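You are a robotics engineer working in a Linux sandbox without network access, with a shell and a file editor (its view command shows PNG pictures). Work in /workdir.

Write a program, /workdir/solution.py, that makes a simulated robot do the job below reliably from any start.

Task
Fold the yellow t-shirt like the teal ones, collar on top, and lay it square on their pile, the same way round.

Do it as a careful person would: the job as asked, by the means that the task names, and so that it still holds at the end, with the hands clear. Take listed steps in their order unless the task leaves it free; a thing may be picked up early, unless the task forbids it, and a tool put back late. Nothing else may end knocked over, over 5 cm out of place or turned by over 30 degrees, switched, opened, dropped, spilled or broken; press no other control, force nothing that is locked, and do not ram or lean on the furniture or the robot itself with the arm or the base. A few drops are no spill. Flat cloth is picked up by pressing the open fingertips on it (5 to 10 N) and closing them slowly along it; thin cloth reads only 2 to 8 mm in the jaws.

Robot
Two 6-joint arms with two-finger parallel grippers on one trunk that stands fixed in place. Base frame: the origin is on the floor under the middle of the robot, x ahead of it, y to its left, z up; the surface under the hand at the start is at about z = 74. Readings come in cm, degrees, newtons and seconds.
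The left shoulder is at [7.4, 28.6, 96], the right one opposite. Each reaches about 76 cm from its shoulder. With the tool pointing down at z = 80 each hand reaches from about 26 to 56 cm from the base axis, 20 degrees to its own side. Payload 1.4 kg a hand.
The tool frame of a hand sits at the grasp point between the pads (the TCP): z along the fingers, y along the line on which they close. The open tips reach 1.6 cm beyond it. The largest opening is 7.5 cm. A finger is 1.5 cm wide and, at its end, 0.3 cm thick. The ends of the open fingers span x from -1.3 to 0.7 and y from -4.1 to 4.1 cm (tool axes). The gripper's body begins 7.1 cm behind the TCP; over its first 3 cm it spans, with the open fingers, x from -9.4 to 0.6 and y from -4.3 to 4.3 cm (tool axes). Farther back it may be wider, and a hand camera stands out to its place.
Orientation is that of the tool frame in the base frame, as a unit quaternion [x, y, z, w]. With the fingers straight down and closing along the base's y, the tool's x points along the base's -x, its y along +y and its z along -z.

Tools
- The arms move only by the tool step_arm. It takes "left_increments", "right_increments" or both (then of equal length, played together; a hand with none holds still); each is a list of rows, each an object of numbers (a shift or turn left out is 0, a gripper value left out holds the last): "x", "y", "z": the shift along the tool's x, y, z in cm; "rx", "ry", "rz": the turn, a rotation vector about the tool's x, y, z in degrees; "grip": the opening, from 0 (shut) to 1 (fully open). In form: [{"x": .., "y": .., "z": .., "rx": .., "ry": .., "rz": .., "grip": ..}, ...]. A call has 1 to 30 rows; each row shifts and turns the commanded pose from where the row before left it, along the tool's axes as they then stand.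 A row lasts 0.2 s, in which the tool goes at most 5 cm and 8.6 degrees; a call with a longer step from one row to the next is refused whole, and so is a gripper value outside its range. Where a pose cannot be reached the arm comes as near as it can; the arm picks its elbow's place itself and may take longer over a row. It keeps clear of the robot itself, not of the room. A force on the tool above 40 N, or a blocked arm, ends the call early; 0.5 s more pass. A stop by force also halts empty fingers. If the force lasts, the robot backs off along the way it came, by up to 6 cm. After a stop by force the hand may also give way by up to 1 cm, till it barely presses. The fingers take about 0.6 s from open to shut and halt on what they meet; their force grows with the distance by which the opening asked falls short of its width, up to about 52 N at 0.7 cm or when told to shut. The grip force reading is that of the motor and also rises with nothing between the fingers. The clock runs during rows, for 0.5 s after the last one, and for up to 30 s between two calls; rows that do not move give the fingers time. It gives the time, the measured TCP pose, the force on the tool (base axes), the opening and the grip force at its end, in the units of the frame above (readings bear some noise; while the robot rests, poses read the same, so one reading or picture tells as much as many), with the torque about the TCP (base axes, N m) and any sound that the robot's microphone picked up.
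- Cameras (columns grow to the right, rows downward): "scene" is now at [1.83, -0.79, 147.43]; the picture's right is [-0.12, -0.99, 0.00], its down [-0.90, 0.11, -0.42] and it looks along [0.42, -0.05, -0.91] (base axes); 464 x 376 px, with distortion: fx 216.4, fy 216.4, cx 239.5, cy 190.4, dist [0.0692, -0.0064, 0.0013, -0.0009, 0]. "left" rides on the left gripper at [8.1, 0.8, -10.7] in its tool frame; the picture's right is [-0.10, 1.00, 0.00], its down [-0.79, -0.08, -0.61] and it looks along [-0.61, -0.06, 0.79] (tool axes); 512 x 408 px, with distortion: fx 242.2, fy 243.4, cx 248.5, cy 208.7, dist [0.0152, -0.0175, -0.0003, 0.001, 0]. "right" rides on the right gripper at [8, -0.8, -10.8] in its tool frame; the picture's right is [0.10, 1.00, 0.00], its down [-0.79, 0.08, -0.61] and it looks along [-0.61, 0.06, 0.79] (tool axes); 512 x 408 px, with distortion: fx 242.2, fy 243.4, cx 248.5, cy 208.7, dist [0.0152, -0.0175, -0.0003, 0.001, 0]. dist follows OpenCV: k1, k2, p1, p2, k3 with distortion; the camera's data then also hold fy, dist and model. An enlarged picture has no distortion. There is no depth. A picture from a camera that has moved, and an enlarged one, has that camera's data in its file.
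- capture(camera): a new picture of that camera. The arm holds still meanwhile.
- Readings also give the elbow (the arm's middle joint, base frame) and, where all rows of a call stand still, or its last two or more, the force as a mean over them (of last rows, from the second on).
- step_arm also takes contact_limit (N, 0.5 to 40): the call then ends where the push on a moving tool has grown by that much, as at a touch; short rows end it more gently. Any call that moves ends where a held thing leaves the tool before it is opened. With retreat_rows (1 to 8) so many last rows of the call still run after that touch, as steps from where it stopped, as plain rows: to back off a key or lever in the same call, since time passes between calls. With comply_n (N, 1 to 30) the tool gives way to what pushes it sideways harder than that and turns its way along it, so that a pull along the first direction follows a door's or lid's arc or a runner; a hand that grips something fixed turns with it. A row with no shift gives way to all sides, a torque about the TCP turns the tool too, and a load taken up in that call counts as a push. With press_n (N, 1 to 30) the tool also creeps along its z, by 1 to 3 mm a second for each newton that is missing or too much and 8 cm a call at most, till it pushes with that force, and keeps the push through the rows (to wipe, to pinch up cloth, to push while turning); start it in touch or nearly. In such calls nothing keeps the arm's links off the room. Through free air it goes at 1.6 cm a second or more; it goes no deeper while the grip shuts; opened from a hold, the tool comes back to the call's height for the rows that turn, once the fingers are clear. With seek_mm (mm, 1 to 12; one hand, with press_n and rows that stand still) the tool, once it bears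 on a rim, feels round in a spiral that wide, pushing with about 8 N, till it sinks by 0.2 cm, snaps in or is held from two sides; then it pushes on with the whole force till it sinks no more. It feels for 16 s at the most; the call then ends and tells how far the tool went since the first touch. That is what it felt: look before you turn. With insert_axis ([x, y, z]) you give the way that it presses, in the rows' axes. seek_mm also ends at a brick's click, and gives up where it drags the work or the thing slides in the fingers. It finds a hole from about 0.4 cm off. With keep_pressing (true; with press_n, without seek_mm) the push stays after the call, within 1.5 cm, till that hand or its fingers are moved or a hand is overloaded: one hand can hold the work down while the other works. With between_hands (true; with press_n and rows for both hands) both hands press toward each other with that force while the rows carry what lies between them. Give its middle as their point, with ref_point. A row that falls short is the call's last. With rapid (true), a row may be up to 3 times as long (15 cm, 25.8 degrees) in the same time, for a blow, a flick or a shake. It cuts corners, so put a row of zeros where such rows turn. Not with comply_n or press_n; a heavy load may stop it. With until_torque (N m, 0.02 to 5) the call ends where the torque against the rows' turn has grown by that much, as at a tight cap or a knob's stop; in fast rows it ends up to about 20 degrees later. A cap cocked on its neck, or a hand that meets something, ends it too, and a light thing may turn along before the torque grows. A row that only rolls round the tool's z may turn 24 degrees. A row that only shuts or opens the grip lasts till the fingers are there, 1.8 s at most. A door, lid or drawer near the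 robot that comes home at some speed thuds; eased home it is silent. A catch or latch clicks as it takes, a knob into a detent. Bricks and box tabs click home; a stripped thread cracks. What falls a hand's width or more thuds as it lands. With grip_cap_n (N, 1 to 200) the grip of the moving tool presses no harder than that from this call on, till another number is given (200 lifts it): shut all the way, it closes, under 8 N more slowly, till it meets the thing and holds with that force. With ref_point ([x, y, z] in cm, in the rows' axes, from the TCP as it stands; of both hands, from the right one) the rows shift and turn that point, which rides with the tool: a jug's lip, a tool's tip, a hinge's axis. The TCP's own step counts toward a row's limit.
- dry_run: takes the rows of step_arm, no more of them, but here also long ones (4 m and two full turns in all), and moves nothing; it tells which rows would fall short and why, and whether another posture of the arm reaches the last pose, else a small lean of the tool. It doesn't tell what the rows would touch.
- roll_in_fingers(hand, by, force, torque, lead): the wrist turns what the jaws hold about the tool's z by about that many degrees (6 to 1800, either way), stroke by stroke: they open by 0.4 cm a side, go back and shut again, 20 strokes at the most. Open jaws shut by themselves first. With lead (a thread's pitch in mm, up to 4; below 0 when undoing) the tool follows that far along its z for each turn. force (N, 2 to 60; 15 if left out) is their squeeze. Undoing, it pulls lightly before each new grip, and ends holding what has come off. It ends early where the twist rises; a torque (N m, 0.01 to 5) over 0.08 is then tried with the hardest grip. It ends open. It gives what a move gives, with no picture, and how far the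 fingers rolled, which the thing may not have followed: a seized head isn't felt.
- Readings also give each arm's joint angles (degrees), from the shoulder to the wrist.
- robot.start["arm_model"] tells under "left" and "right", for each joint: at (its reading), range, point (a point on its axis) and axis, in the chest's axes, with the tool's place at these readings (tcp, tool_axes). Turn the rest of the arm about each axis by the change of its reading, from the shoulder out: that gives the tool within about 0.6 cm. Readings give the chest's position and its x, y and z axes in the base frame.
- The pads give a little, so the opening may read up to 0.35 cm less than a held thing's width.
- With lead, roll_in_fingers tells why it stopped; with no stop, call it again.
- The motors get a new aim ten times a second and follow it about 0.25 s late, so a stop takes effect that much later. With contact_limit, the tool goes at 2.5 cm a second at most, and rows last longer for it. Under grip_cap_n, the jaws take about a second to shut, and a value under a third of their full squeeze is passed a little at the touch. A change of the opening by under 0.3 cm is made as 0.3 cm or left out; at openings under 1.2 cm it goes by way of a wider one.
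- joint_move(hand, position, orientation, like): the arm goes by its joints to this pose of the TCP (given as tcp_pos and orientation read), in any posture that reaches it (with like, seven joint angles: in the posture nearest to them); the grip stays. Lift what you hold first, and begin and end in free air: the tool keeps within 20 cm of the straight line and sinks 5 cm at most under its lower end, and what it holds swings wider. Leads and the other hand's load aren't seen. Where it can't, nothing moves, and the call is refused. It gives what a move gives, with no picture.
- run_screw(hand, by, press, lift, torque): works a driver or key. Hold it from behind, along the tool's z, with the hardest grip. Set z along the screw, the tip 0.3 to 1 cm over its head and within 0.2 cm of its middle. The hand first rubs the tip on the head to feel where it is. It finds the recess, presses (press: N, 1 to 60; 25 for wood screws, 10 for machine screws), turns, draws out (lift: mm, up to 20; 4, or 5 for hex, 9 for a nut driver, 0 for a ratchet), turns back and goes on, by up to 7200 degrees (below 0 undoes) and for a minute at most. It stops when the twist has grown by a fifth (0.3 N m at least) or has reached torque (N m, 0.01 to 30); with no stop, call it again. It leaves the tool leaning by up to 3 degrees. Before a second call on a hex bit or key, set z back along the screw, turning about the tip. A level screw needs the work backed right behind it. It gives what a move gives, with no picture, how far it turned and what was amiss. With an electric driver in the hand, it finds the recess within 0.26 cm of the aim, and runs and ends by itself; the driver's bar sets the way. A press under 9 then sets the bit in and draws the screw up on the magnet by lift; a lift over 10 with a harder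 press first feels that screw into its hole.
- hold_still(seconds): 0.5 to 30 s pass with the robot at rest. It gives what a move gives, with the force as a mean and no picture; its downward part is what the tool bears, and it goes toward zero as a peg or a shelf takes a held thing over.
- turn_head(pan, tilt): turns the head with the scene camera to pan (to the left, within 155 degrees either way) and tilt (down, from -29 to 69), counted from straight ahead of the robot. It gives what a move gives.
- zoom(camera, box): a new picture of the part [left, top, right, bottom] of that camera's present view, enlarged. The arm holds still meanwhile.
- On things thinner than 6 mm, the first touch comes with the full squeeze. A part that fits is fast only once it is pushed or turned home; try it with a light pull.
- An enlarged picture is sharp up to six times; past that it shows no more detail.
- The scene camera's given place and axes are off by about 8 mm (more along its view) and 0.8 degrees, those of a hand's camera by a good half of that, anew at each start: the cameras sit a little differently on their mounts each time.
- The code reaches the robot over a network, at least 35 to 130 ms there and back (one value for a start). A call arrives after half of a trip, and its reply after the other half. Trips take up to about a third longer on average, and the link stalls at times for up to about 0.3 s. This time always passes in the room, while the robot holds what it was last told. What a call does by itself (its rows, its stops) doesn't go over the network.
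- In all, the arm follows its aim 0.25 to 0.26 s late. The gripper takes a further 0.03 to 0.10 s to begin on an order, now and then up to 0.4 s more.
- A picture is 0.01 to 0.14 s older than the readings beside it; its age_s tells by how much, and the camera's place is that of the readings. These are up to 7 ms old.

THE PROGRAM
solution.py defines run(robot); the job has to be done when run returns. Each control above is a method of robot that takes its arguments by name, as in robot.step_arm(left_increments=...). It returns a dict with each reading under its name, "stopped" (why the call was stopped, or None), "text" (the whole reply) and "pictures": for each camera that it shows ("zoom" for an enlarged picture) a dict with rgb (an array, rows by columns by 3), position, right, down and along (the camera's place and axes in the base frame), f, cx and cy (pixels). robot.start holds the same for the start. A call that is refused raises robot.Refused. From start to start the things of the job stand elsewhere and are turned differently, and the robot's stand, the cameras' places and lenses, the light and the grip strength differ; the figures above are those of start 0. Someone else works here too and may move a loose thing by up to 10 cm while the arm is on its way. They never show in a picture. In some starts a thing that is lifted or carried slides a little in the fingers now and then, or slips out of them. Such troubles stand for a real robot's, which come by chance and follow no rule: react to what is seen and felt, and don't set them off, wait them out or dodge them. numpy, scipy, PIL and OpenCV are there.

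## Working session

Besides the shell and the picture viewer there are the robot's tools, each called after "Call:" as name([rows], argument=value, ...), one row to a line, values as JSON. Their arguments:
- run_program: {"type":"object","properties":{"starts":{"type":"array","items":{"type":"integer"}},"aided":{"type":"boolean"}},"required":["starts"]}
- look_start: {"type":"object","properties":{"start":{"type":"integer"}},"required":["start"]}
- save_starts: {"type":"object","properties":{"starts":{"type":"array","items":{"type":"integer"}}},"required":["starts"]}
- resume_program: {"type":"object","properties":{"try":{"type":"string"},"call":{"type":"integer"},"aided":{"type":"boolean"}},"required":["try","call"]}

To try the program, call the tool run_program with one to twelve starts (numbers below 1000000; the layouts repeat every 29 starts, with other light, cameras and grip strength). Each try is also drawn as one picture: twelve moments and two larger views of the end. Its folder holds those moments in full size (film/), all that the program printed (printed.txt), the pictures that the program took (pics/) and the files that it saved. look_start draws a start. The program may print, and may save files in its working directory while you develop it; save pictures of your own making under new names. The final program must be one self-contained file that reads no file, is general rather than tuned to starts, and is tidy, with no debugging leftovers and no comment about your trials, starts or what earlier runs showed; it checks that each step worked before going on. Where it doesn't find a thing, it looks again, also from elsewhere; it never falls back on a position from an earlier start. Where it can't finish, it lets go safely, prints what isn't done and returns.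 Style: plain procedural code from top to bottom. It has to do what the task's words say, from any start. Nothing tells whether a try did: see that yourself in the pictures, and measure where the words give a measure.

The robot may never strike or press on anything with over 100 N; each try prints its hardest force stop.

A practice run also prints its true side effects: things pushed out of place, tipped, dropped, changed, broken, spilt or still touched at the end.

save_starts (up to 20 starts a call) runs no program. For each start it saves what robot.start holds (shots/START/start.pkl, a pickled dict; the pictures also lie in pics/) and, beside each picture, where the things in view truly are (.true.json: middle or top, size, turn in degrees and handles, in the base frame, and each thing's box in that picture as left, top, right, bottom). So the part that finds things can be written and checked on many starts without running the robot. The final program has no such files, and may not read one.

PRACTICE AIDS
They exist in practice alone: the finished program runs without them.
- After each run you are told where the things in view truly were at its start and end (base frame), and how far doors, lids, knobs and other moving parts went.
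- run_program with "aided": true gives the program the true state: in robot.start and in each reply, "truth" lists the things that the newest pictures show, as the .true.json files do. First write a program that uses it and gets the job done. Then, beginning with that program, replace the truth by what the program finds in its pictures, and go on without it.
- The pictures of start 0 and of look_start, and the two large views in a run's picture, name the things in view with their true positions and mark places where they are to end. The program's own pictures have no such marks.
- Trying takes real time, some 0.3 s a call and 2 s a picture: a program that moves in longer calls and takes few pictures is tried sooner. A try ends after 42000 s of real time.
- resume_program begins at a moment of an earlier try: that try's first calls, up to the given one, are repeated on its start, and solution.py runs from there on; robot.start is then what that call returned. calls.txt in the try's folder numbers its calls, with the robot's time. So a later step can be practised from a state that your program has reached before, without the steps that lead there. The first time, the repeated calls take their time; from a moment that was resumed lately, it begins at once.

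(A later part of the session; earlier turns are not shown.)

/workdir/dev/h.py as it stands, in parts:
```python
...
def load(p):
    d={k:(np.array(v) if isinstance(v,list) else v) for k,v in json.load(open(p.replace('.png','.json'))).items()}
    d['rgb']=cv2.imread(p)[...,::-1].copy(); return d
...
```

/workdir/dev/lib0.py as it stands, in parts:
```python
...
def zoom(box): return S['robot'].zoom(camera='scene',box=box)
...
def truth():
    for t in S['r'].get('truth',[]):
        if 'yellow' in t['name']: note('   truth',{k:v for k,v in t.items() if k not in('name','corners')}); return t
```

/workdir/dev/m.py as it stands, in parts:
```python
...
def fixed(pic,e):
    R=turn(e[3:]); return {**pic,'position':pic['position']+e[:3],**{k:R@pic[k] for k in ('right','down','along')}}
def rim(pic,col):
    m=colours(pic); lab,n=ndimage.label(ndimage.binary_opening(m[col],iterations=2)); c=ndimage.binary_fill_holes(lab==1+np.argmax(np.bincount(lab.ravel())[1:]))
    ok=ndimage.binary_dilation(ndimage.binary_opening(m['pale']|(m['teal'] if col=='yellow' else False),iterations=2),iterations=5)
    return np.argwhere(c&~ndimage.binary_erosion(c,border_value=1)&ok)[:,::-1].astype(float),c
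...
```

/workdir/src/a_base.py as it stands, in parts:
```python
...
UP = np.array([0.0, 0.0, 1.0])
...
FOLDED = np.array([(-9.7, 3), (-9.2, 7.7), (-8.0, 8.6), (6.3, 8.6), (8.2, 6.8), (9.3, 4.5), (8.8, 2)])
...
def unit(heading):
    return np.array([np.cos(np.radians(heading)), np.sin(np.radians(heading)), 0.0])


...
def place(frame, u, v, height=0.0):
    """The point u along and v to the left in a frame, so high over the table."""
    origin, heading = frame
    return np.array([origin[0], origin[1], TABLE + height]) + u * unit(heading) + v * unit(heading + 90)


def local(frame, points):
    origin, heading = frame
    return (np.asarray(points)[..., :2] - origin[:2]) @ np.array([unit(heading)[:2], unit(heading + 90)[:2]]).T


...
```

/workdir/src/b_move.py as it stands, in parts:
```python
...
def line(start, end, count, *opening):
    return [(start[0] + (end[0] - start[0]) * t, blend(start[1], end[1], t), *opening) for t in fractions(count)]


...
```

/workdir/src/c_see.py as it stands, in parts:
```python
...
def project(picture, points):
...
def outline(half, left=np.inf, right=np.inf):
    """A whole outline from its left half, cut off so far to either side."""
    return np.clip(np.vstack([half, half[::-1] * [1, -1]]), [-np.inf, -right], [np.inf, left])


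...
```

```bash
cd /workdir; cat old/solution_058.py | sed -n 420,900p
```

```text
        cv2.fillConvexPoly(rim, cv2.convexHull(corners.astype("i4")), 0)
    rim[int(project(picture, tip - 6.1 * axes[:, 2])[1]):] = 0
    return np.argwhere(rim)[::3, ::-1]


def locate_hand(hand, mask, height):
    """Update the offset between a hand's readings and the map, by laying its camera's view on the map."""
    picture = dict(state["robot"].capture(camera=hand)["pictures"][hand])
    (tip, axes), gap = measured(hand), reading(hand, "finger_gap")
    state["mounts"][hand].append(mount_error(picture, (tip, axes), gap))
    picture["position"] = picture["position"] + axes @ np.median(state["mounts"][hand], axis=0)
    pixels = rim_pixels(picture, (tip, axes), gap)
    if len(pixels) < 30:
        return
    field = distance_field(mask)

    def hits(error, rays):
        tilt = turn(error[3:])
        eye, rays = tip + error[:3] + tilt @ (picture["position"] - tip), rays @ tilt.T
        return eye + rays * (TABLE + height - eye[2]) / np.minimum(rays[:, 2:], -0.05)

    rays = rays_of(picture, pixels)
    reach = np.linalg.norm((hits(np.zeros(6), rays) - tip)[:, :2], axis=1)
    rays, noise = rays[reach < 28], 0.15 + 0.015 * reach[reach < 28]
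    if len(rays) < 30:
        return
    expected, spread = np.r_[state["offset"][hand], 0, 0, 0], np.array([1.2, 1.2, 0.4, 2.5, 2.5, 3])

    def misfit(error, scale):
        off = sample(field, hits(error, rays)) / noise / scale
        return np.r_[0.5 * scale * np.sign(off) * np.sqrt(np.log1p(off**2)), (error - expected) / spread * max(1, scale / 2)]

    error = expected
    for scale in (8, 3, 1.5):
        error = optimize.least_squares(misfit, error, args=(scale,), x_scale=spread, max_nfev=20).x
    share = np.mean(np.abs(sample(field, hits(error, rays))) < 2 * noise)
    # The fitted height is not judged, since it also takes up the unknown thickness of the cloth.
    if share > 0.7 and np.abs(np.delete((error - expected) / spread, 2)).max() < 3.2:
        state["offset"][hand] = np.array([error[0], error[1], 0.0])


# ---------------------------------------------------------- handling cloth


def on_readings(poses):
    """Poses on the map as the hands have to read them."""
    return {hand: within_reach(hand, tip - state["offset"][hand], axes) for hand, (tip, axes) in poses.items()}


def tip_on_map(hand):
    return measured(hand)[0] + state["offset"][hand]


def crowding():
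    """How much closer to each other the hands read than they are; the robot keeps them apart by its readings."""
    return (state["offset"]["left"] - state["offset"]["right"])[1]


def press_on(mask, spots, opening, force, height=0.4):
    """Hover over spots on the cloth, see that it still lies there, and press the fingertips on it."""
    play(route([on_readings(shifted(spots, rise * UP)) for rise in (8, 4.5)], opening))
    if was_moved(zoom_on(cells(mask).mean(0), 30), "yellow", mask, height):
        raise Trouble("the shirt was moved")
    for hand in spots:
        locate_hand(hand, mask, height)
    down = {hand: (tip + (0.3 + abs(axes[2, 0])) * UP - 0.4 * axes[:, 2], axes) for hand, (tip, axes) in spots.items()}
    play(route([on_readings(shifted(down, rise * UP)) for rise in (1.5, 0)], step=0.6))
    for _ in range(4):
        before = {hand: measured(hand)[0][2] for hand in spots}
        play({hand: [pose] * 5 for hand, pose in aims(spots).items()}, press_n=force)
        if all(reading(hand, "wrist_force")[2] > 0.6 * force or before[hand] - measured(hand)[0][2] < 0.1 for hand in spots):
            return
    raise Trouble("the fingertips did not meet the cloth")


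def slide(hands, frame, goal, force=2.5):
    """Take the cloth under the fingertips along the table from one frame to another.

    Fingers that come toward the shoulder tip that way, so that the soft wrist does not trail."""
    def pose(hand, t):
        tip, axes = state["aim"][hand]
        pivot, rotation = frame[0] - state["offset"][hand], turn((goal[1] - frame[1]) * t * UP)
        moved = pivot + (goal[0] - frame[0]) * t + rotation @ (tip - pivot) + 0.25 * UP
        inward = np.linalg.norm(tip - SHOULDER[hand]) - np.linalg.norm(moved - SHOULDER[hand])
        return within_reach(hand, moved, rotation @ axes @ turn([0, np.clip(1.8 * inward, 0, 16), 0]))

    travel = max(np.linalg.norm(pose(hand, 1)[0] - pose(hand, 0)[0]) for hand in hands)
    steps = fractions(int(max(abs(goal[1] - frame[1]) / 6.5, travel / 1.2)) + 2) * (1 + 0.3 / max(travel, 3))
    play({hand: [pose(hand, t) for t in steps] for hand in hands}, press_n=force)
    play(route([{hand: (tip + [0, SIDE[hand], 4.5], axes) for hand, (tip, axes) in aims(hands).items()}], step=3))


def pinch(mask, grips, opening, bite, **options):
    """Pinch up the cloth; each grip is a point on its edge, the way inward and the tool's axes."""
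    spots = {hand: (edge + inward * (bite - opening / 2), axes) for hand, (edge, inward, axes) in grips.items()}
    press_on(mask, spots, opening, 7, **options)
    gaps = [*(opening + (1 - opening) * fractions(int((opening - 1) / 0.7))), 0.0]
    play({hand: [(tip + grips[hand][1] * (opening - gap) / 2, axes, gap) for gap in gaps]
          for hand, (tip, axes) in aims(grips).items()}, press_n=7)
    check_hold(grips)


def check_hold(hands):
    for hand in hands:
        if reading(hand, "finger_gap") < 0.08:
            raise Trouble(f"the {hand} hand holds no cloth")


def carry(paths):
    """Run paths with cloth in the fingers, and see that it is still there."""
    play(paths, leeway=3)
    check_hold(paths)


def stroke_off(poses, onward, opening, sweep):
    """Open the fingers and stroke the held edge flat; sweep lists how far onward and up they go."""
    play({hand: [(*within_reach(hand, tip + ahead * onward + rise * UP, axes), opening) for ahead, rise in sweep]
          for hand, (tip, axes) in poses.items()})


def clear_of_pile(frame, points, margin, most):
    """The frame, moved to the left until these points of it keep their distance from the pile."""
    field = distance_field(state["pile"])
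    for shift in np.arange(0, most + 0.1, 0.5):
        moved = frame[0] + [0, shift, 0], frame[1]
        if sample(field, np.array([place(moved, u, v) for u, v in points])).min() > margin:
            break
    return moved


def ahead_of_robot(x):
    return np.array([x, 0, TABLE]) + np.mean(list(state["offset"].values()), axis=0)


# -------------------------------------------------------------- side folds


def square_up(mask, frame, corners):
    """Slide the shirt to the middle, hem toward the robot; tells whether it had to be moved."""
    def goal():
        return clear_of_pile((ahead_of_robot(44), 0.0), corners - [20, 0], 5.5, 4)

    centre = place(frame, 20, 0)
    shift = goal()[0] - centre
    if abs(shift[0]) + abs(frame[1]) / 3 < 3 and abs(shift[1]) < 2.5:
        return False
    u, spots = 20 + 8 * shift[0] / max(np.linalg.norm(shift), 3), {}
    for hand in HANDS:
        v, yaw = min(12 * SIDE[hand], corners[:, 1].max() - 2.5), frame[1] - 15 * SIDE[hand]
        spots[hand] = place(frame, u, v, 0.2), tool(yaw, 15, yaw)
    press_on(mask, spots, 3.0, 6)
    slide(HANDS, (centre, frame[1]), goal())
    return True


def take_sleeve_across(hand, mask, frame):
    """Take a cuff across the back, which folds that whole side over with it.

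    The cuff rises toward the hem, which lifts the hem's corner, and then pulls that corner over."""
    side, inside = SIDE[hand], local(frame, cells(mask)) * [1, SIDE[hand]]

    def pose(u, v, height, yaw, lean, toward):
        return place(frame, u, side * v, height), tool(frame[1] + side * yaw, lean, frame[1] + side * toward)

    other, own = extent(inside, 1, 26, 30)
    second = other > -11.5
    fold = HALF_WIDTH + second * 0.6 * (other + HALF_WIDTH)
    flare = second * np.clip(other - extent(inside, 1, 1, 5)[0] + 0.3, -1, 1)
    # If the cuff is already on its way in, the hand takes whichever edge stands out most.
    v, u, yaw = (22.5, 28, 32) if own > 21 else max((own, 27, 5), (extent(inside, 1, 10, 14)[1], 12, 5))
    point, axes = pose(u, v, 0.2, yaw, 6, yaw)
    inward = -side * axes[:, 1]
    edge = edge_near(mask, point, inward)
    pinch(mask, {hand: (edge, inward, axes)}, 3.2, 2.3)

    u, v = local(frame, edge + 2.3 * inward) * [1, side]
    bend = np.interp(v, [12, 19], [0.3, 2.2])
    goal = on_readings({hand: pose(u + 0.7 + 0.6 * flare, 2 * fold + bend - v, 2.7, 19, 32, -8)})
    (start, first), (end, last), path = state["aim"][hand], goal[hand], []
    for t in fractions(14):
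        across, arch = 0.35 * t + 0.65 * (1 - np.cos(np.pi * t)) / 2, 0.41 * np.linalg.norm(end - start)
        tip = start + (end - start) * [across, across, t**3] + arch * np.sin(np.pi * t) * UP
        tip += np.interp(t, [0, 0.15, 0.45, 0.78, 1], [0, -1.5, -2.2, 0.3, 0]) * unit(frame[1])
        path.append(within_reach(hand, tip, blend(first, last, t)))
    carry({hand: path})
    stroke_off(goal, unit(frame[1] - 90 * side), 2.3, ((0, 0), (0.3, 0), (1.1, -0.3), (2.2, -0.5), (3.2, -0.4), (3.8, 1), (3.8, 4), (3, 7)))


def fold_side(hand):
    mask = find("yellow")
    before, after = (outline(SPREAD, *[HALF_WIDTH] * (HANDS.index(hand) + done)) for done in (0, 1))
    frame, seen, excess = fit_outline(mask, after, (-15, 15))
    if seen > 0.45 and excess < 2.5:
        return True
    frame, seen, excess = fit_outline(mask, before, range(-90, 91, 45))
    if seen < 0.5 or excess > 4:
        raise Trouble("the shirt does not lie flat")
    frame = fit_outline(mask, outline(SPREAD), [frame[1]], frame[0])[0]
    if not square_up(mask, frame, before):
        take_sleeve_across(hand, mask, frame)
    park()
    return False


# --------------------------------------------------------------- cross fold


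def turn_round(mask):
    """Turn the strip a quarter turn further toward collar first; tells whether it had to be moved."""
    strip = outline(SPREAD, HALF_WIDTH, HALF_WIDTH)
    frame, seen, excess = fit_outline(mask, strip, state["heading"] + np.array([-40, 0, 40]))
    if seen < 0.4 or excess > 6:
        raise Trouble("the folded sides have come undone")
    centre, heading = place(frame, 19.5, 0), frame[1]
    first = heading > -58
    goal = clear_of_pile((ahead_of_robot(44), -90.0) if first else (ahead_of_robot(46), -180.0), [(0, 0)], 24, 7)
    if abs(heading + 180) < 12 and np.linalg.norm(goal[0] - centre) < 4:
        return False
    v, yaws = (5.7, (0, 90)) if first else (-5.7, (90, 180))
    lean = np.interp(crowding(), [0.5, 4], [15, 21])
    spots = {hand: (place((centre, heading), -7.5 * SIDE[hand], v * SIDE[hand], 0.2), tool(yaw, lean, yaw))
             for hand, yaw in zip(HANDS, max(heading, -180) + np.array(yaws))}
    press_on(mask, spots, 1.5, 5, height=0.5)
    state["heading"] = (heading + goal[1]) / 2
    slide(HANDS, (centre, heading), goal)
    return True


def lay_collar_on_hem(mask):
    """Take the strip by its shoulders, draw it toward the robot and lay the collar on the hem."""
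    frame, _ = square_frame(mask)
    heading, inside, grips = frame[1], local(frame, cells(mask)), {}

    def axes(hand, lean, apart):
        # The closer the fingertips, the further the wrists lean away from each other.
        yaw, apart = heading - 90 * SIDE[hand], apart - crowding()
        return leaning(lean, heading + 180) @ tool(yaw, np.interp(apart, [10, 14], [31, 20.5]), yaw)

    def stop(u, v, height, lean):
        apart = across["left"] - across["right"]
        return on_readings({hand: (place(frame, u, v + across[hand], height), axes(hand, lean, apart)) for hand in HANDS})

    shoulders = extent(inside, 1, 3, 6)
    span = max(np.ptp(shoulders) - 3.9, 12)
    for hand in HANDS:
        v = shoulders.mean() + span / 2 * SIDE[hand]
        u = extent(inside, 0, v, v + 0.8 * SIDE[hand])[0]
        grips[hand] = place(frame, u, v, 0.2), unit(heading), axes(hand, -7, span)
    pinch(mask, grips, 4.4, 3.3, height=0.5)
    across = {hand: local(frame, tip_on_map(hand))[1] + 0.8 * SIDE[hand] for hand in HANDS}
    back = (ahead_of_robot(20.5) - frame[0])[0]
    carry(route([stop(3, 0, 4, 0), stop(0, 0, 12, -8), stop(back, 0, 15.5, -20)], step=3))

    lying = local(frame, cells(footprint(zoom_on(place(frame, 15, 0), 20), "yellow", [0.6])))
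    hem = extent(lying, 0, -6, 6)[1]
    # The collar goes a little to the left, since it creeps to the right on the way onto the pile.
    aside = np.clip(extent(lying, 1, hem - 5, hem - 1.5).mean() - shoulders.mean(), -3, 3) + 0.8
    end = stop(hem - 1.3, aside, 2.8, 32)
    # The way is low enough that the sleeves cannot swing open, and high enough not to drag the lower half.
    way = (22, 14, -5), (16, 10.3, 12), (6.5, 10.3, 25), (2.9, 7, 30)
    carry(route([*(stop(hem - short, aside * min(1, 6 / short), height, lean) for short, height, lean in way), end], step=3.5))
    stroke_off(end, unit(heading), 2.5, ((0.1, 0), (0.3, 0), (1, -0.1), (2, -0.3), (3, -0.3), (3.5, 1.2), (3.5, 4), (2.5, 7)))


def fold_in_half():
    mask = find("yellow")
    if max(cv2.minAreaRect(cells(mask).astype("f4"))[1]) < FOLDED_LENGTH + 4:
        return True
    if not turn_round(mask):
        lay_collar_on_hem(mask)
    park()
    return False


# ------------------------------------------------------------ onto the pile

# Where the hand halts to look: how far to the left of the pile's middle and how high, the same
# for the shirt's trailing edge, and the twist of the hand for each degree that this edge is turned.
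# Lower, the shirt would drag the top of the pile along; higher, its upper half would slump.
HALTS = (12, 8.5, 23.3, 1.2, 1.3), (4.8, 12.2, 15.5, 2.0, 1.0), (-1.2, 13.3, 11.9, 4.2, 1.0)
PATS = (7, 6.5), (-2.5, -6.8), (4.5, -6.8)


def find_packet(floor):
    """Footprint and frame of the folded shirt, whose outline is learnt when it is first seen."""
    mask = find("yellow", (floor + 0.5, floor + (2.5 if floor else 1.5)))
    if "packet" not in state:
        frame, length = square_frame(mask)
        rim = cv2.convexHull(local(frame, cells(mask)).astype("f4"))[:, 0]
        state.update(packet=rim - [length / 2, 0], heading=frame[1])
    frame, seen, excess = fit_outline(mask, state["packet"], state["heading"] + np.array([-15, 15]))
    if seen < 0.4 or excess > 3.5:
        raise Trouble("the folded shirt has lost its shape")
    state["heading"] = frame[1]
    return mask, frame


def line_up(mask, frame, target):
    """Slide the folded shirt to the left of the pile, in line with it; tells whether it had to be moved."""
    u, v = local(target, frame[0])
    slack = 1 + 0.7 * state["slides"]
    if abs(u) < 1.3 * slack and 23 < v < 28 and abs(frame[1] - target[1]) < 6 * slack:
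        return False
    goal = place(target, 0, 25), target[1]
    yaw = heading_of(goal[0] - SHOULDER["right"]) + frame[1] - goal[1]
    lean = np.interp(frame[0][0], [24, 32, 44, 60], [-18, 0, 0, 25])
    press_on(mask, {"right": (place(frame, -0.3, 0, 0.9), tool(yaw, lean, yaw))}, FULL_OPENING, 4, height=1.4)
    state["heading"] = (frame[1] + goal[1]) / 2
    slide(["right"], frame, goal, 6 if state["slides"] else 3)
    state["slides"] += 1
    return True


def trailing_edge(target, height):
    """Where the middle of the drawn shirt's left edge lies in the pile's frame, and how it is turned."""
    points = local(target, cells(footprint(zoom_on(place(target, 0, 8), 22), "yellow", [height])))
    left = extent(points, 1, -12, 12)[1]
    near, far = extent(points, 0, left - 7, left)
    along = np.linspace(near + 2.5, far - 4, 10)
    slope, middle = np.polyfit(along, [extent(points, 1, u - 0.5, u + 0.5)[1] for u in along], 1)
    return far - max(far - near, FOLDED_LENGTH - 1) / 2, middle, np.degrees(np.arctan(slope))


def draw_onto_pile(mask, frame, floor):
    """Draw the folded shirt by the middle of its right edge up onto the pile; a twist of the hand steers it."""
    target, twist = state["target"], 0.0
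    pitch = np.clip(2 * (target[0][0] - 35), -15, 20)
    along = np.interp(pitch, [-12, 20], [-0.5, 1.4])

    def axes(heading, lean):
        return leaning(lean, heading + 90) @ tool(heading, pitch, heading)

    def stop(u, v, height, lean):
        tip = place(target, u, v, height) - state["offset"]["right"]
        poses = [(tip, axes(target[1] + twist, angle)) for angle in range(lean, -40, -1)]
        return {"right": next((pose for pose in poses if in_reach("right", pose)), poses[-1])}

    inward = unit(frame[1] + 90)
    edge = edge_near(mask, place(frame, 0.9 + 0.03 * pitch, -HALF_WIDTH, floor + 0.2), inward)
    pinch(mask, {"right": (edge, inward, axes(frame[1], 12))}, 4.6, 3.6, height=floor + 1.4)
    if not floor and was_moved(zoom_on(target[0], 22), "teal", state["pile"], 2.5):
        raise Trouble("the pile was moved")

    u, v = local(target, tip_on_map("right"))
    stops, lags, surplus, state["drawn"] = [stop(u, v - 2, floor + 3, 25)], [], 0.0, True
    for v, height, edge_v, edge_height, gain in [halt for halt in HALTS if halt[0] < v + 3] or HALTS[-1:]:
        carry(route([*stops, stop(along, v - 0.68 * surplus, height + 0.35 * surplus, 30)], step=2.3))
        ahead, left, skew = trailing_edge(target, edge_height)
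        stops, twist = [], np.clip(twist - gain * (skew - 1), -30, 30)
        along += 0.3 * np.clip(0.75 - ahead - 0.18 * skew, -2, 2)
        lags.append(np.clip(surplus + left - edge_v, -1.5, 2))
        surplus = np.mean(lags)

    # The shirt comes down taut, like a lid that is hinged on the pile's left edge.
    v = np.interp(pitch, [-15, -5, 15], [-6.5, -6.8, -7.0]) - surplus
    way = (3.3 + 0.3 * surplus, 12.9 + 0.3 * surplus, 23), (1.3, 10, 14), (0, PILE_HEIGHT + 2.3, 3)
    arc = [stop(along, v + short, height, lean) for short, height, lean in way]
    carry(route(arc, step=1.5))
    stroke_off(arc[-1], unit(target[1] + twist - 90), 4.6, ((0.8, 0), (1.8, 0), (2.3, 0.1), (2.8, 0.6), (3.2, 2), (3.2, 5)))


def pat_flat(frame):
    """Pat down the edges of the shirt on the pile, where the fingers have puffed them up."""
    stops, yaw = [], heading_of(frame[0] - SHOULDER["right"])
    for u, v in PATS:
        spot = place(frame, u, v, PILE_HEIGHT + 7)
        above = on_readings({"right": (spot, tool(yaw, np.interp(spot[0], [23, 32], [-24, 0]), yaw))})
        stops += [shifted(above, -depth * UP) for depth in (0, 3, 4.6, 4.6, 0)]
    play(route(stops, 1.5, step=3.2))


def lay_on_pile():
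    if state["drawn"]:
        park(right=state["clear"])
        mask, frame = find_packet(PILE_HEIGHT)
        (u, v), skew = local(state["target"], frame[0]), frame[1] - state["target"][1]
        if v < 2:
            if abs(u) > 2.5 or v < -3 or abs(skew) > 15:
                raise Trouble("the shirt does not lie square on the pile")
            if state["patted"]:
                return True
            state["patted"] = True
            pat_flat(state["target"])
            return False
        if v < 13:
            draw_onto_pile(mask, frame, PILE_HEIGHT)
            return False
    pile = find_pile()
    clear_of_stand = np.interp(pile[0][0], [27.5, 30], [0.5, 0])
    state.update(target=(place(pile, clear_of_stand, 0), pile[1]), drawn=False)
    park(right=CLEAR_SPOTS[0])
    mask, frame = find_packet(0)
    if not line_up(mask, frame, state["target"]):
        draw_onto_pile(mask, frame, 0)
    return False


# --------------------------------------------------------------------- job


def look_round():
    """Find the pile and the shirt, and set the map's scale by the span of the sleeves."""
    find_pile()
    park()
    mask = find("yellow")
    frame, seen, _ = fit_outline(mask, outline(SPREAD), range(-90, 91, 45))
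    shortfall = SLEEVE_SPAN / np.ptp(extent(local(frame, cells(mask)), 1, 29, 31)) - 1
    if seen > 0.6 and abs(shortfall) < 0.06:
        state["head_error"] = shortfall * (state["scene"]["position"][2] - TABLE)
    return True


def let_go():
    """Open the fingers and take the hands away."""
    for _ in range(3):
        state["reading"] = state["robot"].hold_still(seconds=0.5)
        state["aim"] = {hand: measured(hand) for hand in HANDS}
        try:
            play(route([shifted(aims(), 0.8 * UP)], 3.5, step=0.3))
            park()
            return
        except (Trouble, state["robot"].Refused) as trouble:
            print(f"While letting go: {trouble}")


# Each step looks first. It returns True if it sees its work done, and else does the next part of it.
STEPS = (
    ("finding the shirts", look_round),
    ("folding the left side", fold_side, "left"),
    ("folding the right side", fold_side, "right"),
    ("folding it in half", fold_in_half),
    ("laying it on the pile", lay_on_pile),
)


def complete(name, step, *arguments):
    """Repeat a step until it sees its work done; tells whether it got there."""
    troubles = 0
    for _ in range(10):
        try:
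            if step(*arguments):
                return True
        except (Trouble, state["robot"].Refused) as trouble:
            print(f"While {name}: {trouble}")
            let_go()
            troubles += 1
            if troubles == 5:
                break
    return False


def run(robot):
    state.update(robot=robot, heading=0.0, head_error=0.0, clear=CLEAR_SPOTS[0], slides=0, drawn=False, patted=False)
    state.update(mounts={hand: [] for hand in HANDS}, offset={hand: np.zeros(3) for hand in HANDS})
    state["reading"] = robot.turn_head(pan=-15, tilt=65)
    state["aim"] = {hand: measured(hand) for hand in HANDS}
    for number, step in enumerate(STEPS):
        if not complete(*step):
            print("Not done:", ", ".join(name for name, *_ in STEPS[number:]))
            return
```

Call:
resume_program(try="059_start362", call=122, aided=true)

```text
start 362: the program ran to its end; ended at 173 s after 14 calls; force stops 0; side effects: none; picture: runs/060_start362/film.png
truly, at the start (base frame, cm): yellow t-shirt middle [40.2, -8.7, 74.2], its own corners (two of the hem, then the upper outer ends) [[17.4, -20.1, 74.2], [22.5, 9.6, 74.2], [54.0, 12.3, 74.3], [46.3, -33.1, 74.3]], the middle of its top edge [57.9, -11.7, 74.2], 100% lying open; folded teal t-shirt middle [28.5, -54.8, 77.0], turned -85.0 degrees; folded teal t-shirt middle [27.9, -54.3, 75.0], turned -88.0 degrees
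truly, at the end (base frame, cm): yellow t-shirt middle [28.2, -55.6, 79.3], its own corners (two of the hem, then the upper outer ends) [[36.3, -48.6, 79.2], [34.4, -62.7, 78.6], [29.6, -51.7, 78.9], [30.6, -56.0, 78.6]], the middle of its top edge [37.4, -57.1, 78.4], 29% lying open; folded teal t-shirt middle [28.5, -54.8, 77.0], turned -85.0 degrees; folded teal t-shirt middle [27.9, -54.3, 75.0], turned -88.0 degrees
```

Call:
resume_program(try="059_start361", call=123, aided=true)

```text
start 361: the program ran to its end; ended at 163 s after 14 calls; force stops 0; side effects: none; picture: runs/061_start361/film.png
truly, at the start (base frame, cm): yellow t-shirt middle [39.5, -7.4, 74.2], its own corners (two of the hem, then the upper outer ends) [[17.9, -20.8, 74.2], [20.2, 9.2, 74.2], [51.3, 14.8, 74.3], [47.8, -31.1, 74.3]], the middle of its top edge [57.4, -8.7, 74.2], 100% lying open; folded teal t-shirt middle [38.1, -48.0, 77.0], turned -60.0 degrees; folded teal t-shirt middle [37.2, -47.9, 75.0], turned -63.0 degrees
truly, at the end (base frame, cm): yellow t-shirt middle [37.7, -48.7, 79.4], its own corners (two of the hem, then the upper outer ends) [[41.8, -39.7, 78.7], [46.7, -51.2, 78.5], [40.1, -44.0, 78.7], [34.4, -44.6, 78.9]], the middle of its top edge [45.8, -43.6, 78.2], 29% lying open; folded teal t-shirt middle [38.1, -48.0, 77.0], turned -60.0 degrees; folded teal t-shirt middle [37.2, -47.9, 75.0], turned -63.0 degrees
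```

Call:
resume_program(try="059_start367", call=122, aided=true)

```text
start 367: the program ran to its end; ended at 160 s after 14 calls; force stops 0; side effects: none; picture: runs/062_start367/film.png
truly, at the start (base frame, cm): yellow t-shirt middle [42.5, -0.5, 74.2], its own corners (two of the hem, then the upper outer ends) [[21.5, -14.9, 74.2], [22.5, 15.2, 74.2], [53.4, 22.1, 74.3], [51.8, -23.9, 74.3]], the middle of its top edge [60.5, -1.1, 74.2], 100% lying open; folded teal t-shirt middle [39.1, -49.9, 77.0], turned -77.0 degrees; folded teal t-shirt middle [38.4, -49.2, 75.0], turned -80.0 degrees
truly, at the end (base frame, cm): yellow t-shirt middle [37.9, -50.9, 79.5], its own corners (two of the hem, then the upper outer ends) [[43.4, -43.1, 78.6], [45.2, -54.5, 78.5], [39.9, -47.6, 80.3], [38.9, -50.2, 78.5]], the middle of its top edge [46.8, -48.9, 78.2], 28% lying open; folded teal t-shirt middle [39.1, -49.9, 77.0], turned -77.0 degrees; folded teal t-shirt middle [38.4, -49.2, 75.0], turned -80.0 degrees
```

```bash
cd /workdir; cp solution.py dev/insp_solution.py; cp old/solution_058.py solution.py; ls runs/060_start362 runs/060_start362/pics; ls runs | tail -5; cat dev/m.py; cat dev/h.py
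```

```text
runs/060_start362:
calls.txt
film
film.png
pics
printed.txt
solution.py
truth.json

runs/060_start362/pics:
146_zoom.json
146_zoom.png
147_scene.json
147_scene.png
151_zoom.json
151_zoom.png
154_zoom.json
154_zoom.png
158_zoom.json
158_zoom.png
161_zoom.json
161_zoom.png
059_start367
059_start368
060_start362
061_start361
062_start367
# measure the end: m.py run:x,y,yaw (true top teal at the end) ...
exec(open('/workdir/dev/h.py').read())
def fixed(pic,e):
    R=turn(e[3:]); return {**pic,'position':pic['position']+e[:3],**{k:R@pic[k] for k in ('right','down','along')}}
def rim(pic,col):
    m=colours(pic); lab,n=ndimage.label(ndimage.binary_opening(m[col],iterations=2)); c=ndimage.binary_fill_holes(lab==1+np.argmax(np.bincount(lab.ravel())[1:]))
    ok=ndimage.binary_dilation(ndimage.binary_opening(m['pale']|(m['teal'] if col=='yellow' else False),iterations=2),iterations=5)
    return np.argwhere(c&~ndimage.binary_erosion(c,border_value=1)&ok)[:,::-1].astype(float),c
def calibrate(d):
    s=int(d.split('start')[-1])%29; tj=json.load(open(f'shots/{s}/pics/000_scene.true.json')); tj=tj if isinstance(tj,list) else tj.get('things',tj)
    if sum('size' in t for t in tj)<2:
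        for s2 in (s,s+29,s+58):
            for c in ('scene','right'):
                f=f'shots/{s2}/pics/000_{c}.true.json'
                if os.path.exists(f):
                    t2=json.load(open(f)); t2=t2 if isinstance(t2,list) else t2.get('things',t2)
                    if sum('size' in t for t in t2)==2: tj=[t for t in tj if 'size' not in t]+[t for t in t2 if 'size' in t]
    fr=shot(s)[1]; zs=[load(p) for p in sorted(glob.glob(d+'/pics/*zoom.png'))[:5]]
    mid=lambda p,c: colours(p)[c][p['rgb'].shape[0]//2,p['rgb'].shape[1]//2]
    py=[p for p in zs if mid(p,'yellow')][0]; pt=max([p for p in zs if mid(p,'teal')],key=lambda p: colours(p)['teal'].sum()/p['f']**2)
    sets=[(py,rim(py,'yellow')[0][::8],[np.array([place(fr,u,v,.2) for u,v in outline(SPREAD)])]),
          (pt,rim(pt,'teal')[0][::8],[np.array([place((t['centre'],t['yaw']+90),u,v,t['centre'][2]-74+h) for u,v in outline(FOLDED)*1.035+[.15,0]]) for t in tj if 'size' in t for h in (-.5,.4)])]
    def res(e):
        r=[]
        for pic,px,polys in sets:
            P=[project(fixed(pic,e),q).astype('f4') for q in polys]; k=85/pic['f']
            r+=[max(cv2.pointPolygonTest(q,tuple(x),True) for q in P)*k/.3 for x in px]
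        r=np.array(r); return np.r_[.5*np.sign(r)*np.sqrt(np.log1p((r/S)**2))*S,e/[.8,.8,1.6,.8,.8,.8]]
    e=np.zeros(6)
    for S in (8,2,1): e=optimize.least_squares(lambda x:res(x-1),e+1,diff_step=2e-2,max_nfev=15).x-1
    return e
if __name__=='__main__':
  ims=[]
  for a in sys.argv[1:]:
    a=a.split(':'); d=sorted(glob.glob('runs/*'+a[0]))[-1]; x,y,w=map(float,a[1].split(',')); fr=(np.array([x,y,74]),w+90)
    e=calibrate(sorted(glob.glob('runs/*'+a[2]))[-1] if len(a)>2 else d); pic=fixed(load(sorted(glob.glob(d+'/pics/*zoom.png'))[-1]),e)
    s=16; U,V=np.meshgrid(15-np.arange(30*s)/s,15-np.arange(30*s)/s,indexing='ij')
    def view(z,img):
        uv=project(pic,fr[0]+U[...,None]*unit(fr[1])+V[...,None]*unit(fr[1]+90)+z*UP).astype('f4'); return cv2.remap(img,uv[...,0],uv[...,1],cv2.INTER_LINEAR)
    c=rim(pic,'yellow')[1].astype('f4'); m=(view(4.7,c)>.5)&(view(5.5,c)>.5); im=view(5.2,pic['rgb'])
    u,v=U[m],V[m]; ul,vl=np.percentile(u,[.1,99.9]),np.percentile(v,[.1,99.9])
    rows=[(V[i][m[i]].min(),V[i][m[i]].max()) for i in range(len(m)) if m[i].sum()>8*s]; cols=[(U[:,j][m[:,j]].min(),U[:,j][m[:,j]].max()) for j in range(len(m)) if m[:,j].sum()>8*s]
    vm,um=np.median(rows,0),np.median(cols,0); r=cv2.minAreaRect(np.c_[u,v].astype('f4')); ang=(r[2]+45)%90-45
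    print(d[5:],'cam',e.round(1),'\n   outer u %.1f..%.1f (%.1f) v %.1f..%.1f (%.1f) | median u %.1f..%.1f (%.1f) v %.1f..%.1f (%.1f) | turn %.0f fill %.2f'%(*ul,np.ptp(ul),*vl,np.ptp(vl),*um,np.ptp(um),*vm,np.ptp(vm),ang,m.sum()/s/s/np.prod(r[1])))
    cv2.rectangle(im,(int(6*s),int(5.05*s)),(int(24*s),int(24.95*s)),(0,0,255),1); im[m&~ndimage.binary_erosion(m)]=(255,0,0)
    cv2.putText(im,d[5:],(2,12),0,.45,(255,0,0)); ims.append(im)
  n=min(4,len(ims))
  while len(ims)%n: ims.append(ims[0]*0)
  cv2.imwrite('pics/a.png',np.vstack([np.hstack(ims[i:i+n]) for i in range(0,len(ims),n)])[...,::-1])
import json,glob,os,sys
os.chdir('/workdir')
for f in ('a_base','dbg','b_move','c_see'): exec(open(f'src/{f}.py').read())
note=print
def keep(*a,**k): pass
def load(p):
    d={k:(np.array(v) if isinstance(v,list) else v) for k,v in json.load(open(p.replace('.png','.json'))).items()}
    d['rgb']=cv2.imread(p)[...,::-1].copy(); return d
def top(pic,x0,x1,y0,y1,z=74.3,s=10,grid=5):
    X,Y=np.meshgrid(x1-np.arange(int((x1-x0)*s))/s,y1-np.arange(int((y1-y0)*s))/s,indexing='ij')
    uv=project(pic,np.stack([X,Y,X*0+z],-1)).astype('f4')
    im=cv2.remap(pic['rgb'],uv[...,0],uv[...,1],cv2.INTER_CUBIC)
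    if grid:
        for x in range(int(np.ceil(x0/grid))*grid,int(x1)+1,grid):
            r=min(int((x1-x)*s),im.shape[0]-1); im[r,::4]=(0,0,255); cv2.putText(im,str(x),(0,r),0,.35,(255,0,0))
        for y in range(int(np.ceil(y0/grid))*grid,int(y1)+1,grid):
            c=min(int((y1-y)*s),im.shape[1]-1); im[::4,c]=(0,0,255); cv2.putText(im,str(y),(c,10),0,.35,(255,0,0))
    return im
def shot(s):
    st=pickle.load(open(f'shots/{s}/start.pkl','rb'))
    tj=json.load(open(f'shots/{s}/pics/000_scene.true.json')); tj=tj if isinstance(tj,list) else tj.get('things',tj)
    pile=[(np.array(t['centre']),t['yaw']+90) for t in tj if 'size' in t and t['centre'][2]>76]
    y=[t for t in tj if 'neck' in t][0]; o=np.mean(y['own_corners'][:2],0)
    return st,(o,heading_of(np.array(y['neck'])-o)),pile[0] if pile else None
```

```bash
cd /workdir; python3 - <<'P'
import cv2,glob,numpy as np
rows=[]
for d in ('060_start362','061_start361','062_start367'):
    fs=sorted(glob.glob(f'runs/{d}/pics/*zoom.png'))[-4:]
    ims=[cv2.resize(cv2.imread(f),(480,387)) for f in fs]
    rows.append(np.hstack(ims))
cv2.imwrite('pics/a.png',np.vstack(rows))
P
cat runs/060_start362/printed.txt; cat runs/060_start362/truth.json
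```

```text
[{"name": "yellow t-shirt", "centre": [28.2, -55.6, 79.3], "corners": [[20.3, -64.2, 80.4], [38.2, -64.1, 78.9], [36.3, -45.5, 77.9], [19.4, -46.9, 79.1]], "top_z": 81.4, "own_corners": [[36.3, -48.6, 79.2], [34.4, -62.7, 78.6], [29.6, -51.7, 78.9], [30.6, -56.0, 78.6]], "lies_open": 0.29, "neck": [37.4, -57.1, 78.4]}, {"name": "folded teal t-shirt", "centre": [28.5, -54.8, 77.0], "size": [18.0, 19.9, 2.0], "yaw": -85.0, "tilt": 0, "foot_top_z": [76.0, 78.1]}, {"name": "folded teal t-shirt", "centre": [27.9, -54.3, 75.0], "size": [18.0, 19.9, 2.0], "yaw": -88.0, "tilt": 0, "foot_top_z": [73.7, 76.2]}]
```

View /workdir/pics/a.png

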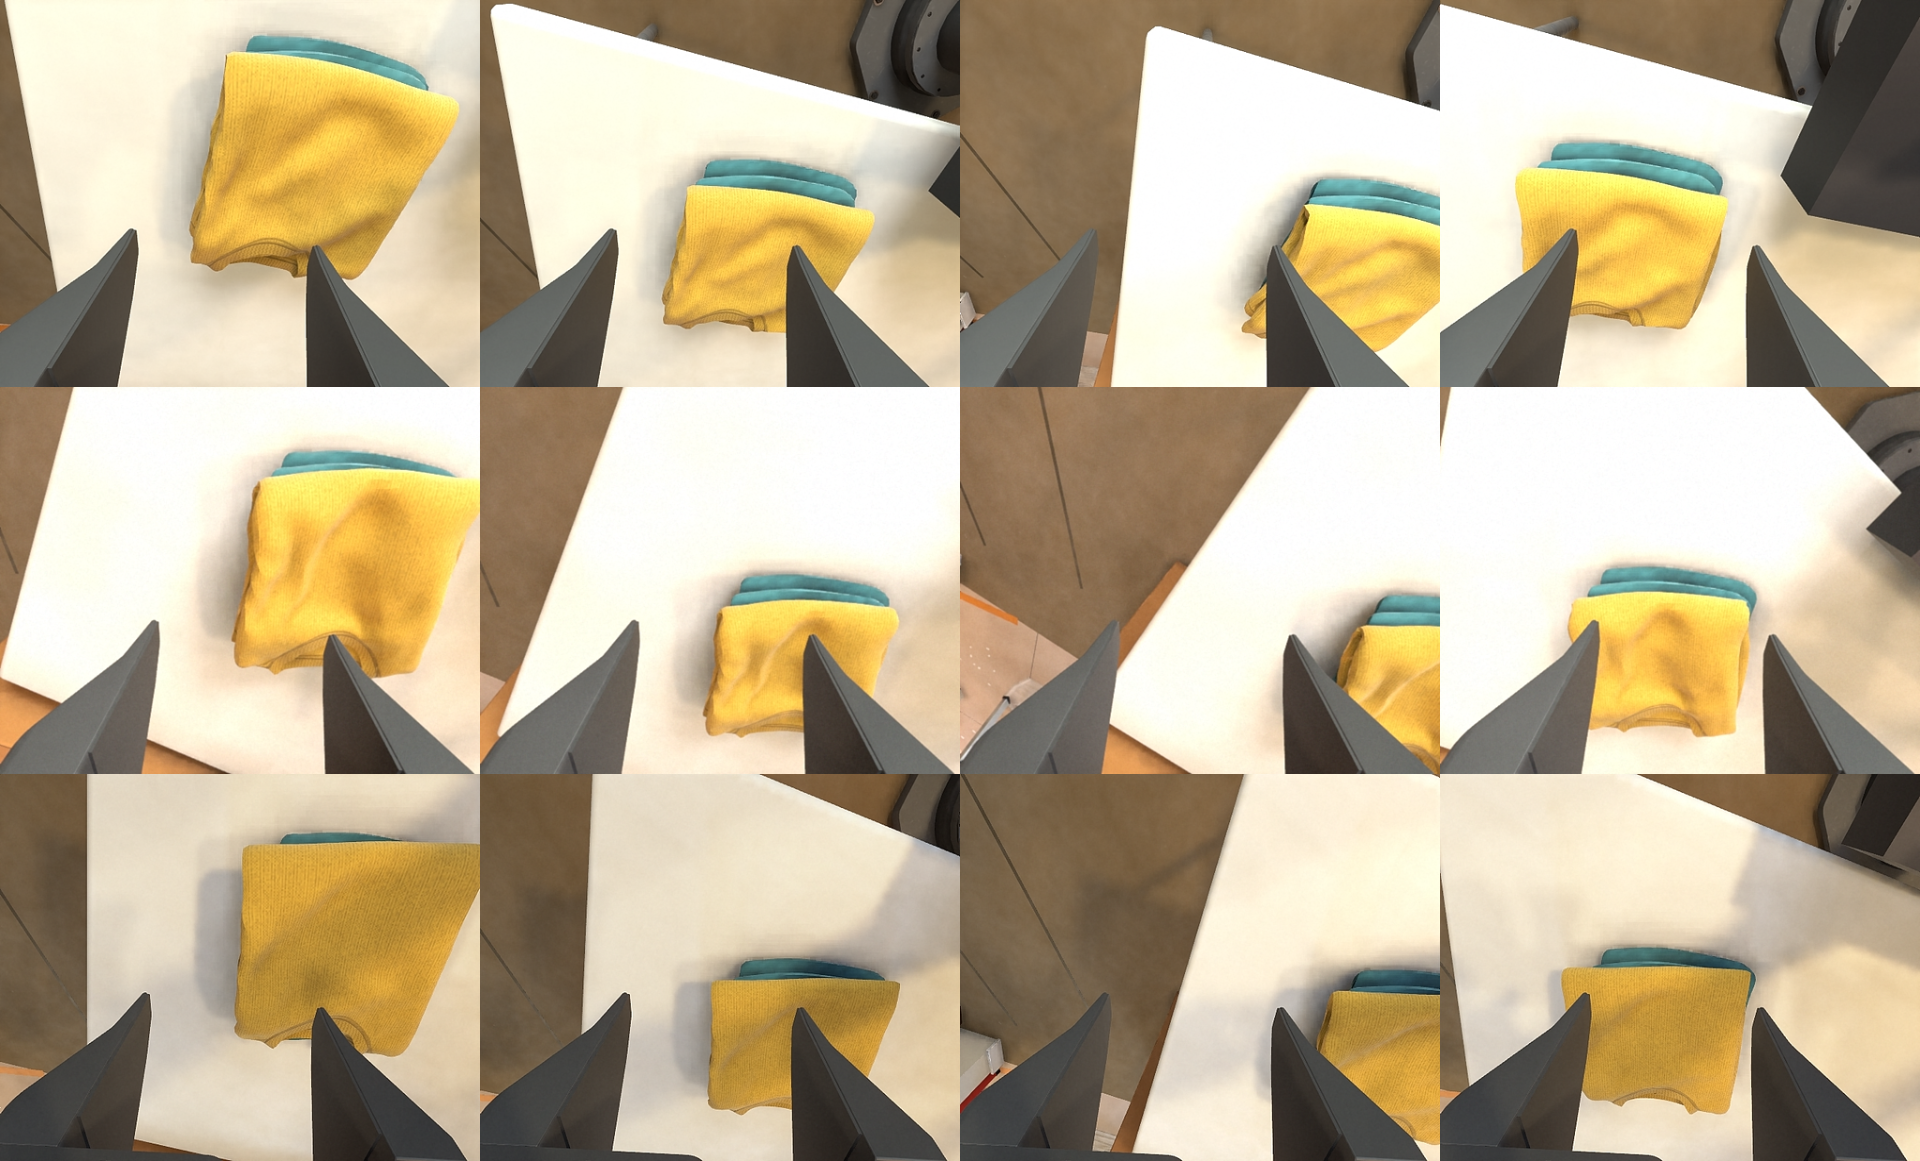

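```bash
cd /workdir; python3 - <<'P'
exec(open('/workdir/dev/h.py').read())
for d in ('060_start362','061_start361','062_start367'):
    T=json.load(open(f'runs/{d}/truth.json'))
    t=[t for t in T if 'size' in t and t['centre'][2]>76][0]; y=[t for t in T if 'neck' in t][0]
    fr=(np.array(t['centre']),t['yaw']+90)
    print(d,'corners',local(fr,np.array(y['corners'])).round(1).tolist(),'neck',local(fr,np.array(y['neck'])).round(1),'centre',local(fr,np.array(y['centre'])).round(1),'top',y['top_z'])
    for f in sorted(glob.glob(f'runs/{d}/pics/*zoom.png'))[-4:]:
        p=load(f); print('   ',local(fr,p['position']).round(1),p['position'][2].round(1))
P
```

```text
060_start362 corners [[-9.0, -8.6], [8.9, -10.1], [8.6, 8.6], [-8.4, 8.7]] neck [ 8.7 -3.1] centre [-0.4 -0.8] top 81.4
    [-12.4 -10.2] 106.2
    [-22.3  -9.9] 106.4
    [-22.5 -19.7] 106.2
    [-22.1   0.2] 106.5
061_start361 corners [[-8.4, -8.8], [8.6, -9.1], [7.5, 9.0], [-9.5, 7.0]] neck [ 8.9 -0. ] centre [-0.7 -0.4] top 81.8
    [-12.3  -9.8] 106.5
    [-22.3  -9.9] 106.4
    [-22.5 -18. ] 106.2
    [-22.3   0. ] 106.4
062_start367 corners [[-9.2, -9.8], [7.8, -8.9], [7.6, 8.2], [-10.6, 7.3]] neck [ 7.7 -0.8] centre [-1.4 -0.7] top 81.7
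    [-12.7  -9.5] 106.1
    [-22.6  -9.9] 106.3
    [-22.8 -19.4] 106.0
    [-22.4   0.3] 106.4
```

```bash
cd /workdir; cat > dev/insp_m.py <<'P'
exec(open('/workdir/dev/m.py').read().split("if __name__")[0])
ims=[]
for d in ('060_start362','061_start361','062_start367'):
    T=json.load(open(f'runs/{d}/truth.json'))
    t=[t for t in T if 'size' in t and t['centre'][2]>76][0]; y=[t for t in T if 'neck' in t][0]
    fr=(np.array([*t['centre'][:2],74]),t['yaw']+90)
    pics=[load(f) for f in sorted(glob.glob(f'runs/{d}/pics/*zoom.png'))[-4:]]
    row=[]
    for pic in pics[1:2]:
        px=rim(pic,'teal')[0][::3]
        polys=[np.array([place((t['centre'],t['yaw']+90),u,v,t['centre'][2]-74+h) for u,v in outline(FOLDED)*1.035+[.15,0]]) for t in T if 'size' in t for h in (-.5,.4)]
        def res(e):
            P=[project(fixed(pic,e),q).astype('f4') for q in polys]; k=33/pic['f']
            r=np.array([max(cv2.pointPolygonTest(q,tuple(x),True) for q in P)*k/.2 for x in px])
            return np.r_[.5*np.sign(r)*np.sqrt(np.log1p((r/S)**2))*S,e/[1,1,.7,2.5,2.5,2.5]]
        e=np.zeros(6)
        for S in (8,2,1): e=optimize.least_squares(lambda x:res(x-1),e+1,diff_step=2e-2,max_nfev=25).x-1
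        p=fixed(pic,e); print(d,e.round(1))
        s=20; U,V=np.meshgrid(15-np.arange(30*s)/s,15-np.arange(30*s)/s,indexing='ij')
        for z in (3,5):
            uv=project(p,fr[0]+U[...,None]*unit(fr[1])+V[...,None]*unit(fr[1]+90)+z*UP).astype('f4'); im=cv2.remap(p['rgb'],uv[...,0],uv[...,1],cv2.INTER_LINEAR)
            cv2.rectangle(im,(int(6*s),int(5.05*s)),(int(24*s),int(24.95*s)),(0,0,255),1)
            cv2.line(im,(int(26.5*s),0),(int(26.5*s),599),(255,0,0),1)
            for c in local(fr,np.array(y['corners'])): cv2.circle(im,(int((15-c[1])*s),int((15-c[0])*s)),4,(255,0,0),-1)
            row.append(im)
    ims.append(np.vstack(row))
cv2.imwrite('pics/a.png',np.hstack(ims)[...,::-1])
P
python3 dev/insp_m.py
```

```text
060_start362 [-0.5 -1.   1.   5.6 -2.9  1.4]
061_start361 [ 1.1 -0.4  0.  -2.3  1.2 -0.7]
062_start367 [ 0.3 -0.4  0.  -1.1 -0.2 -1.4]
```

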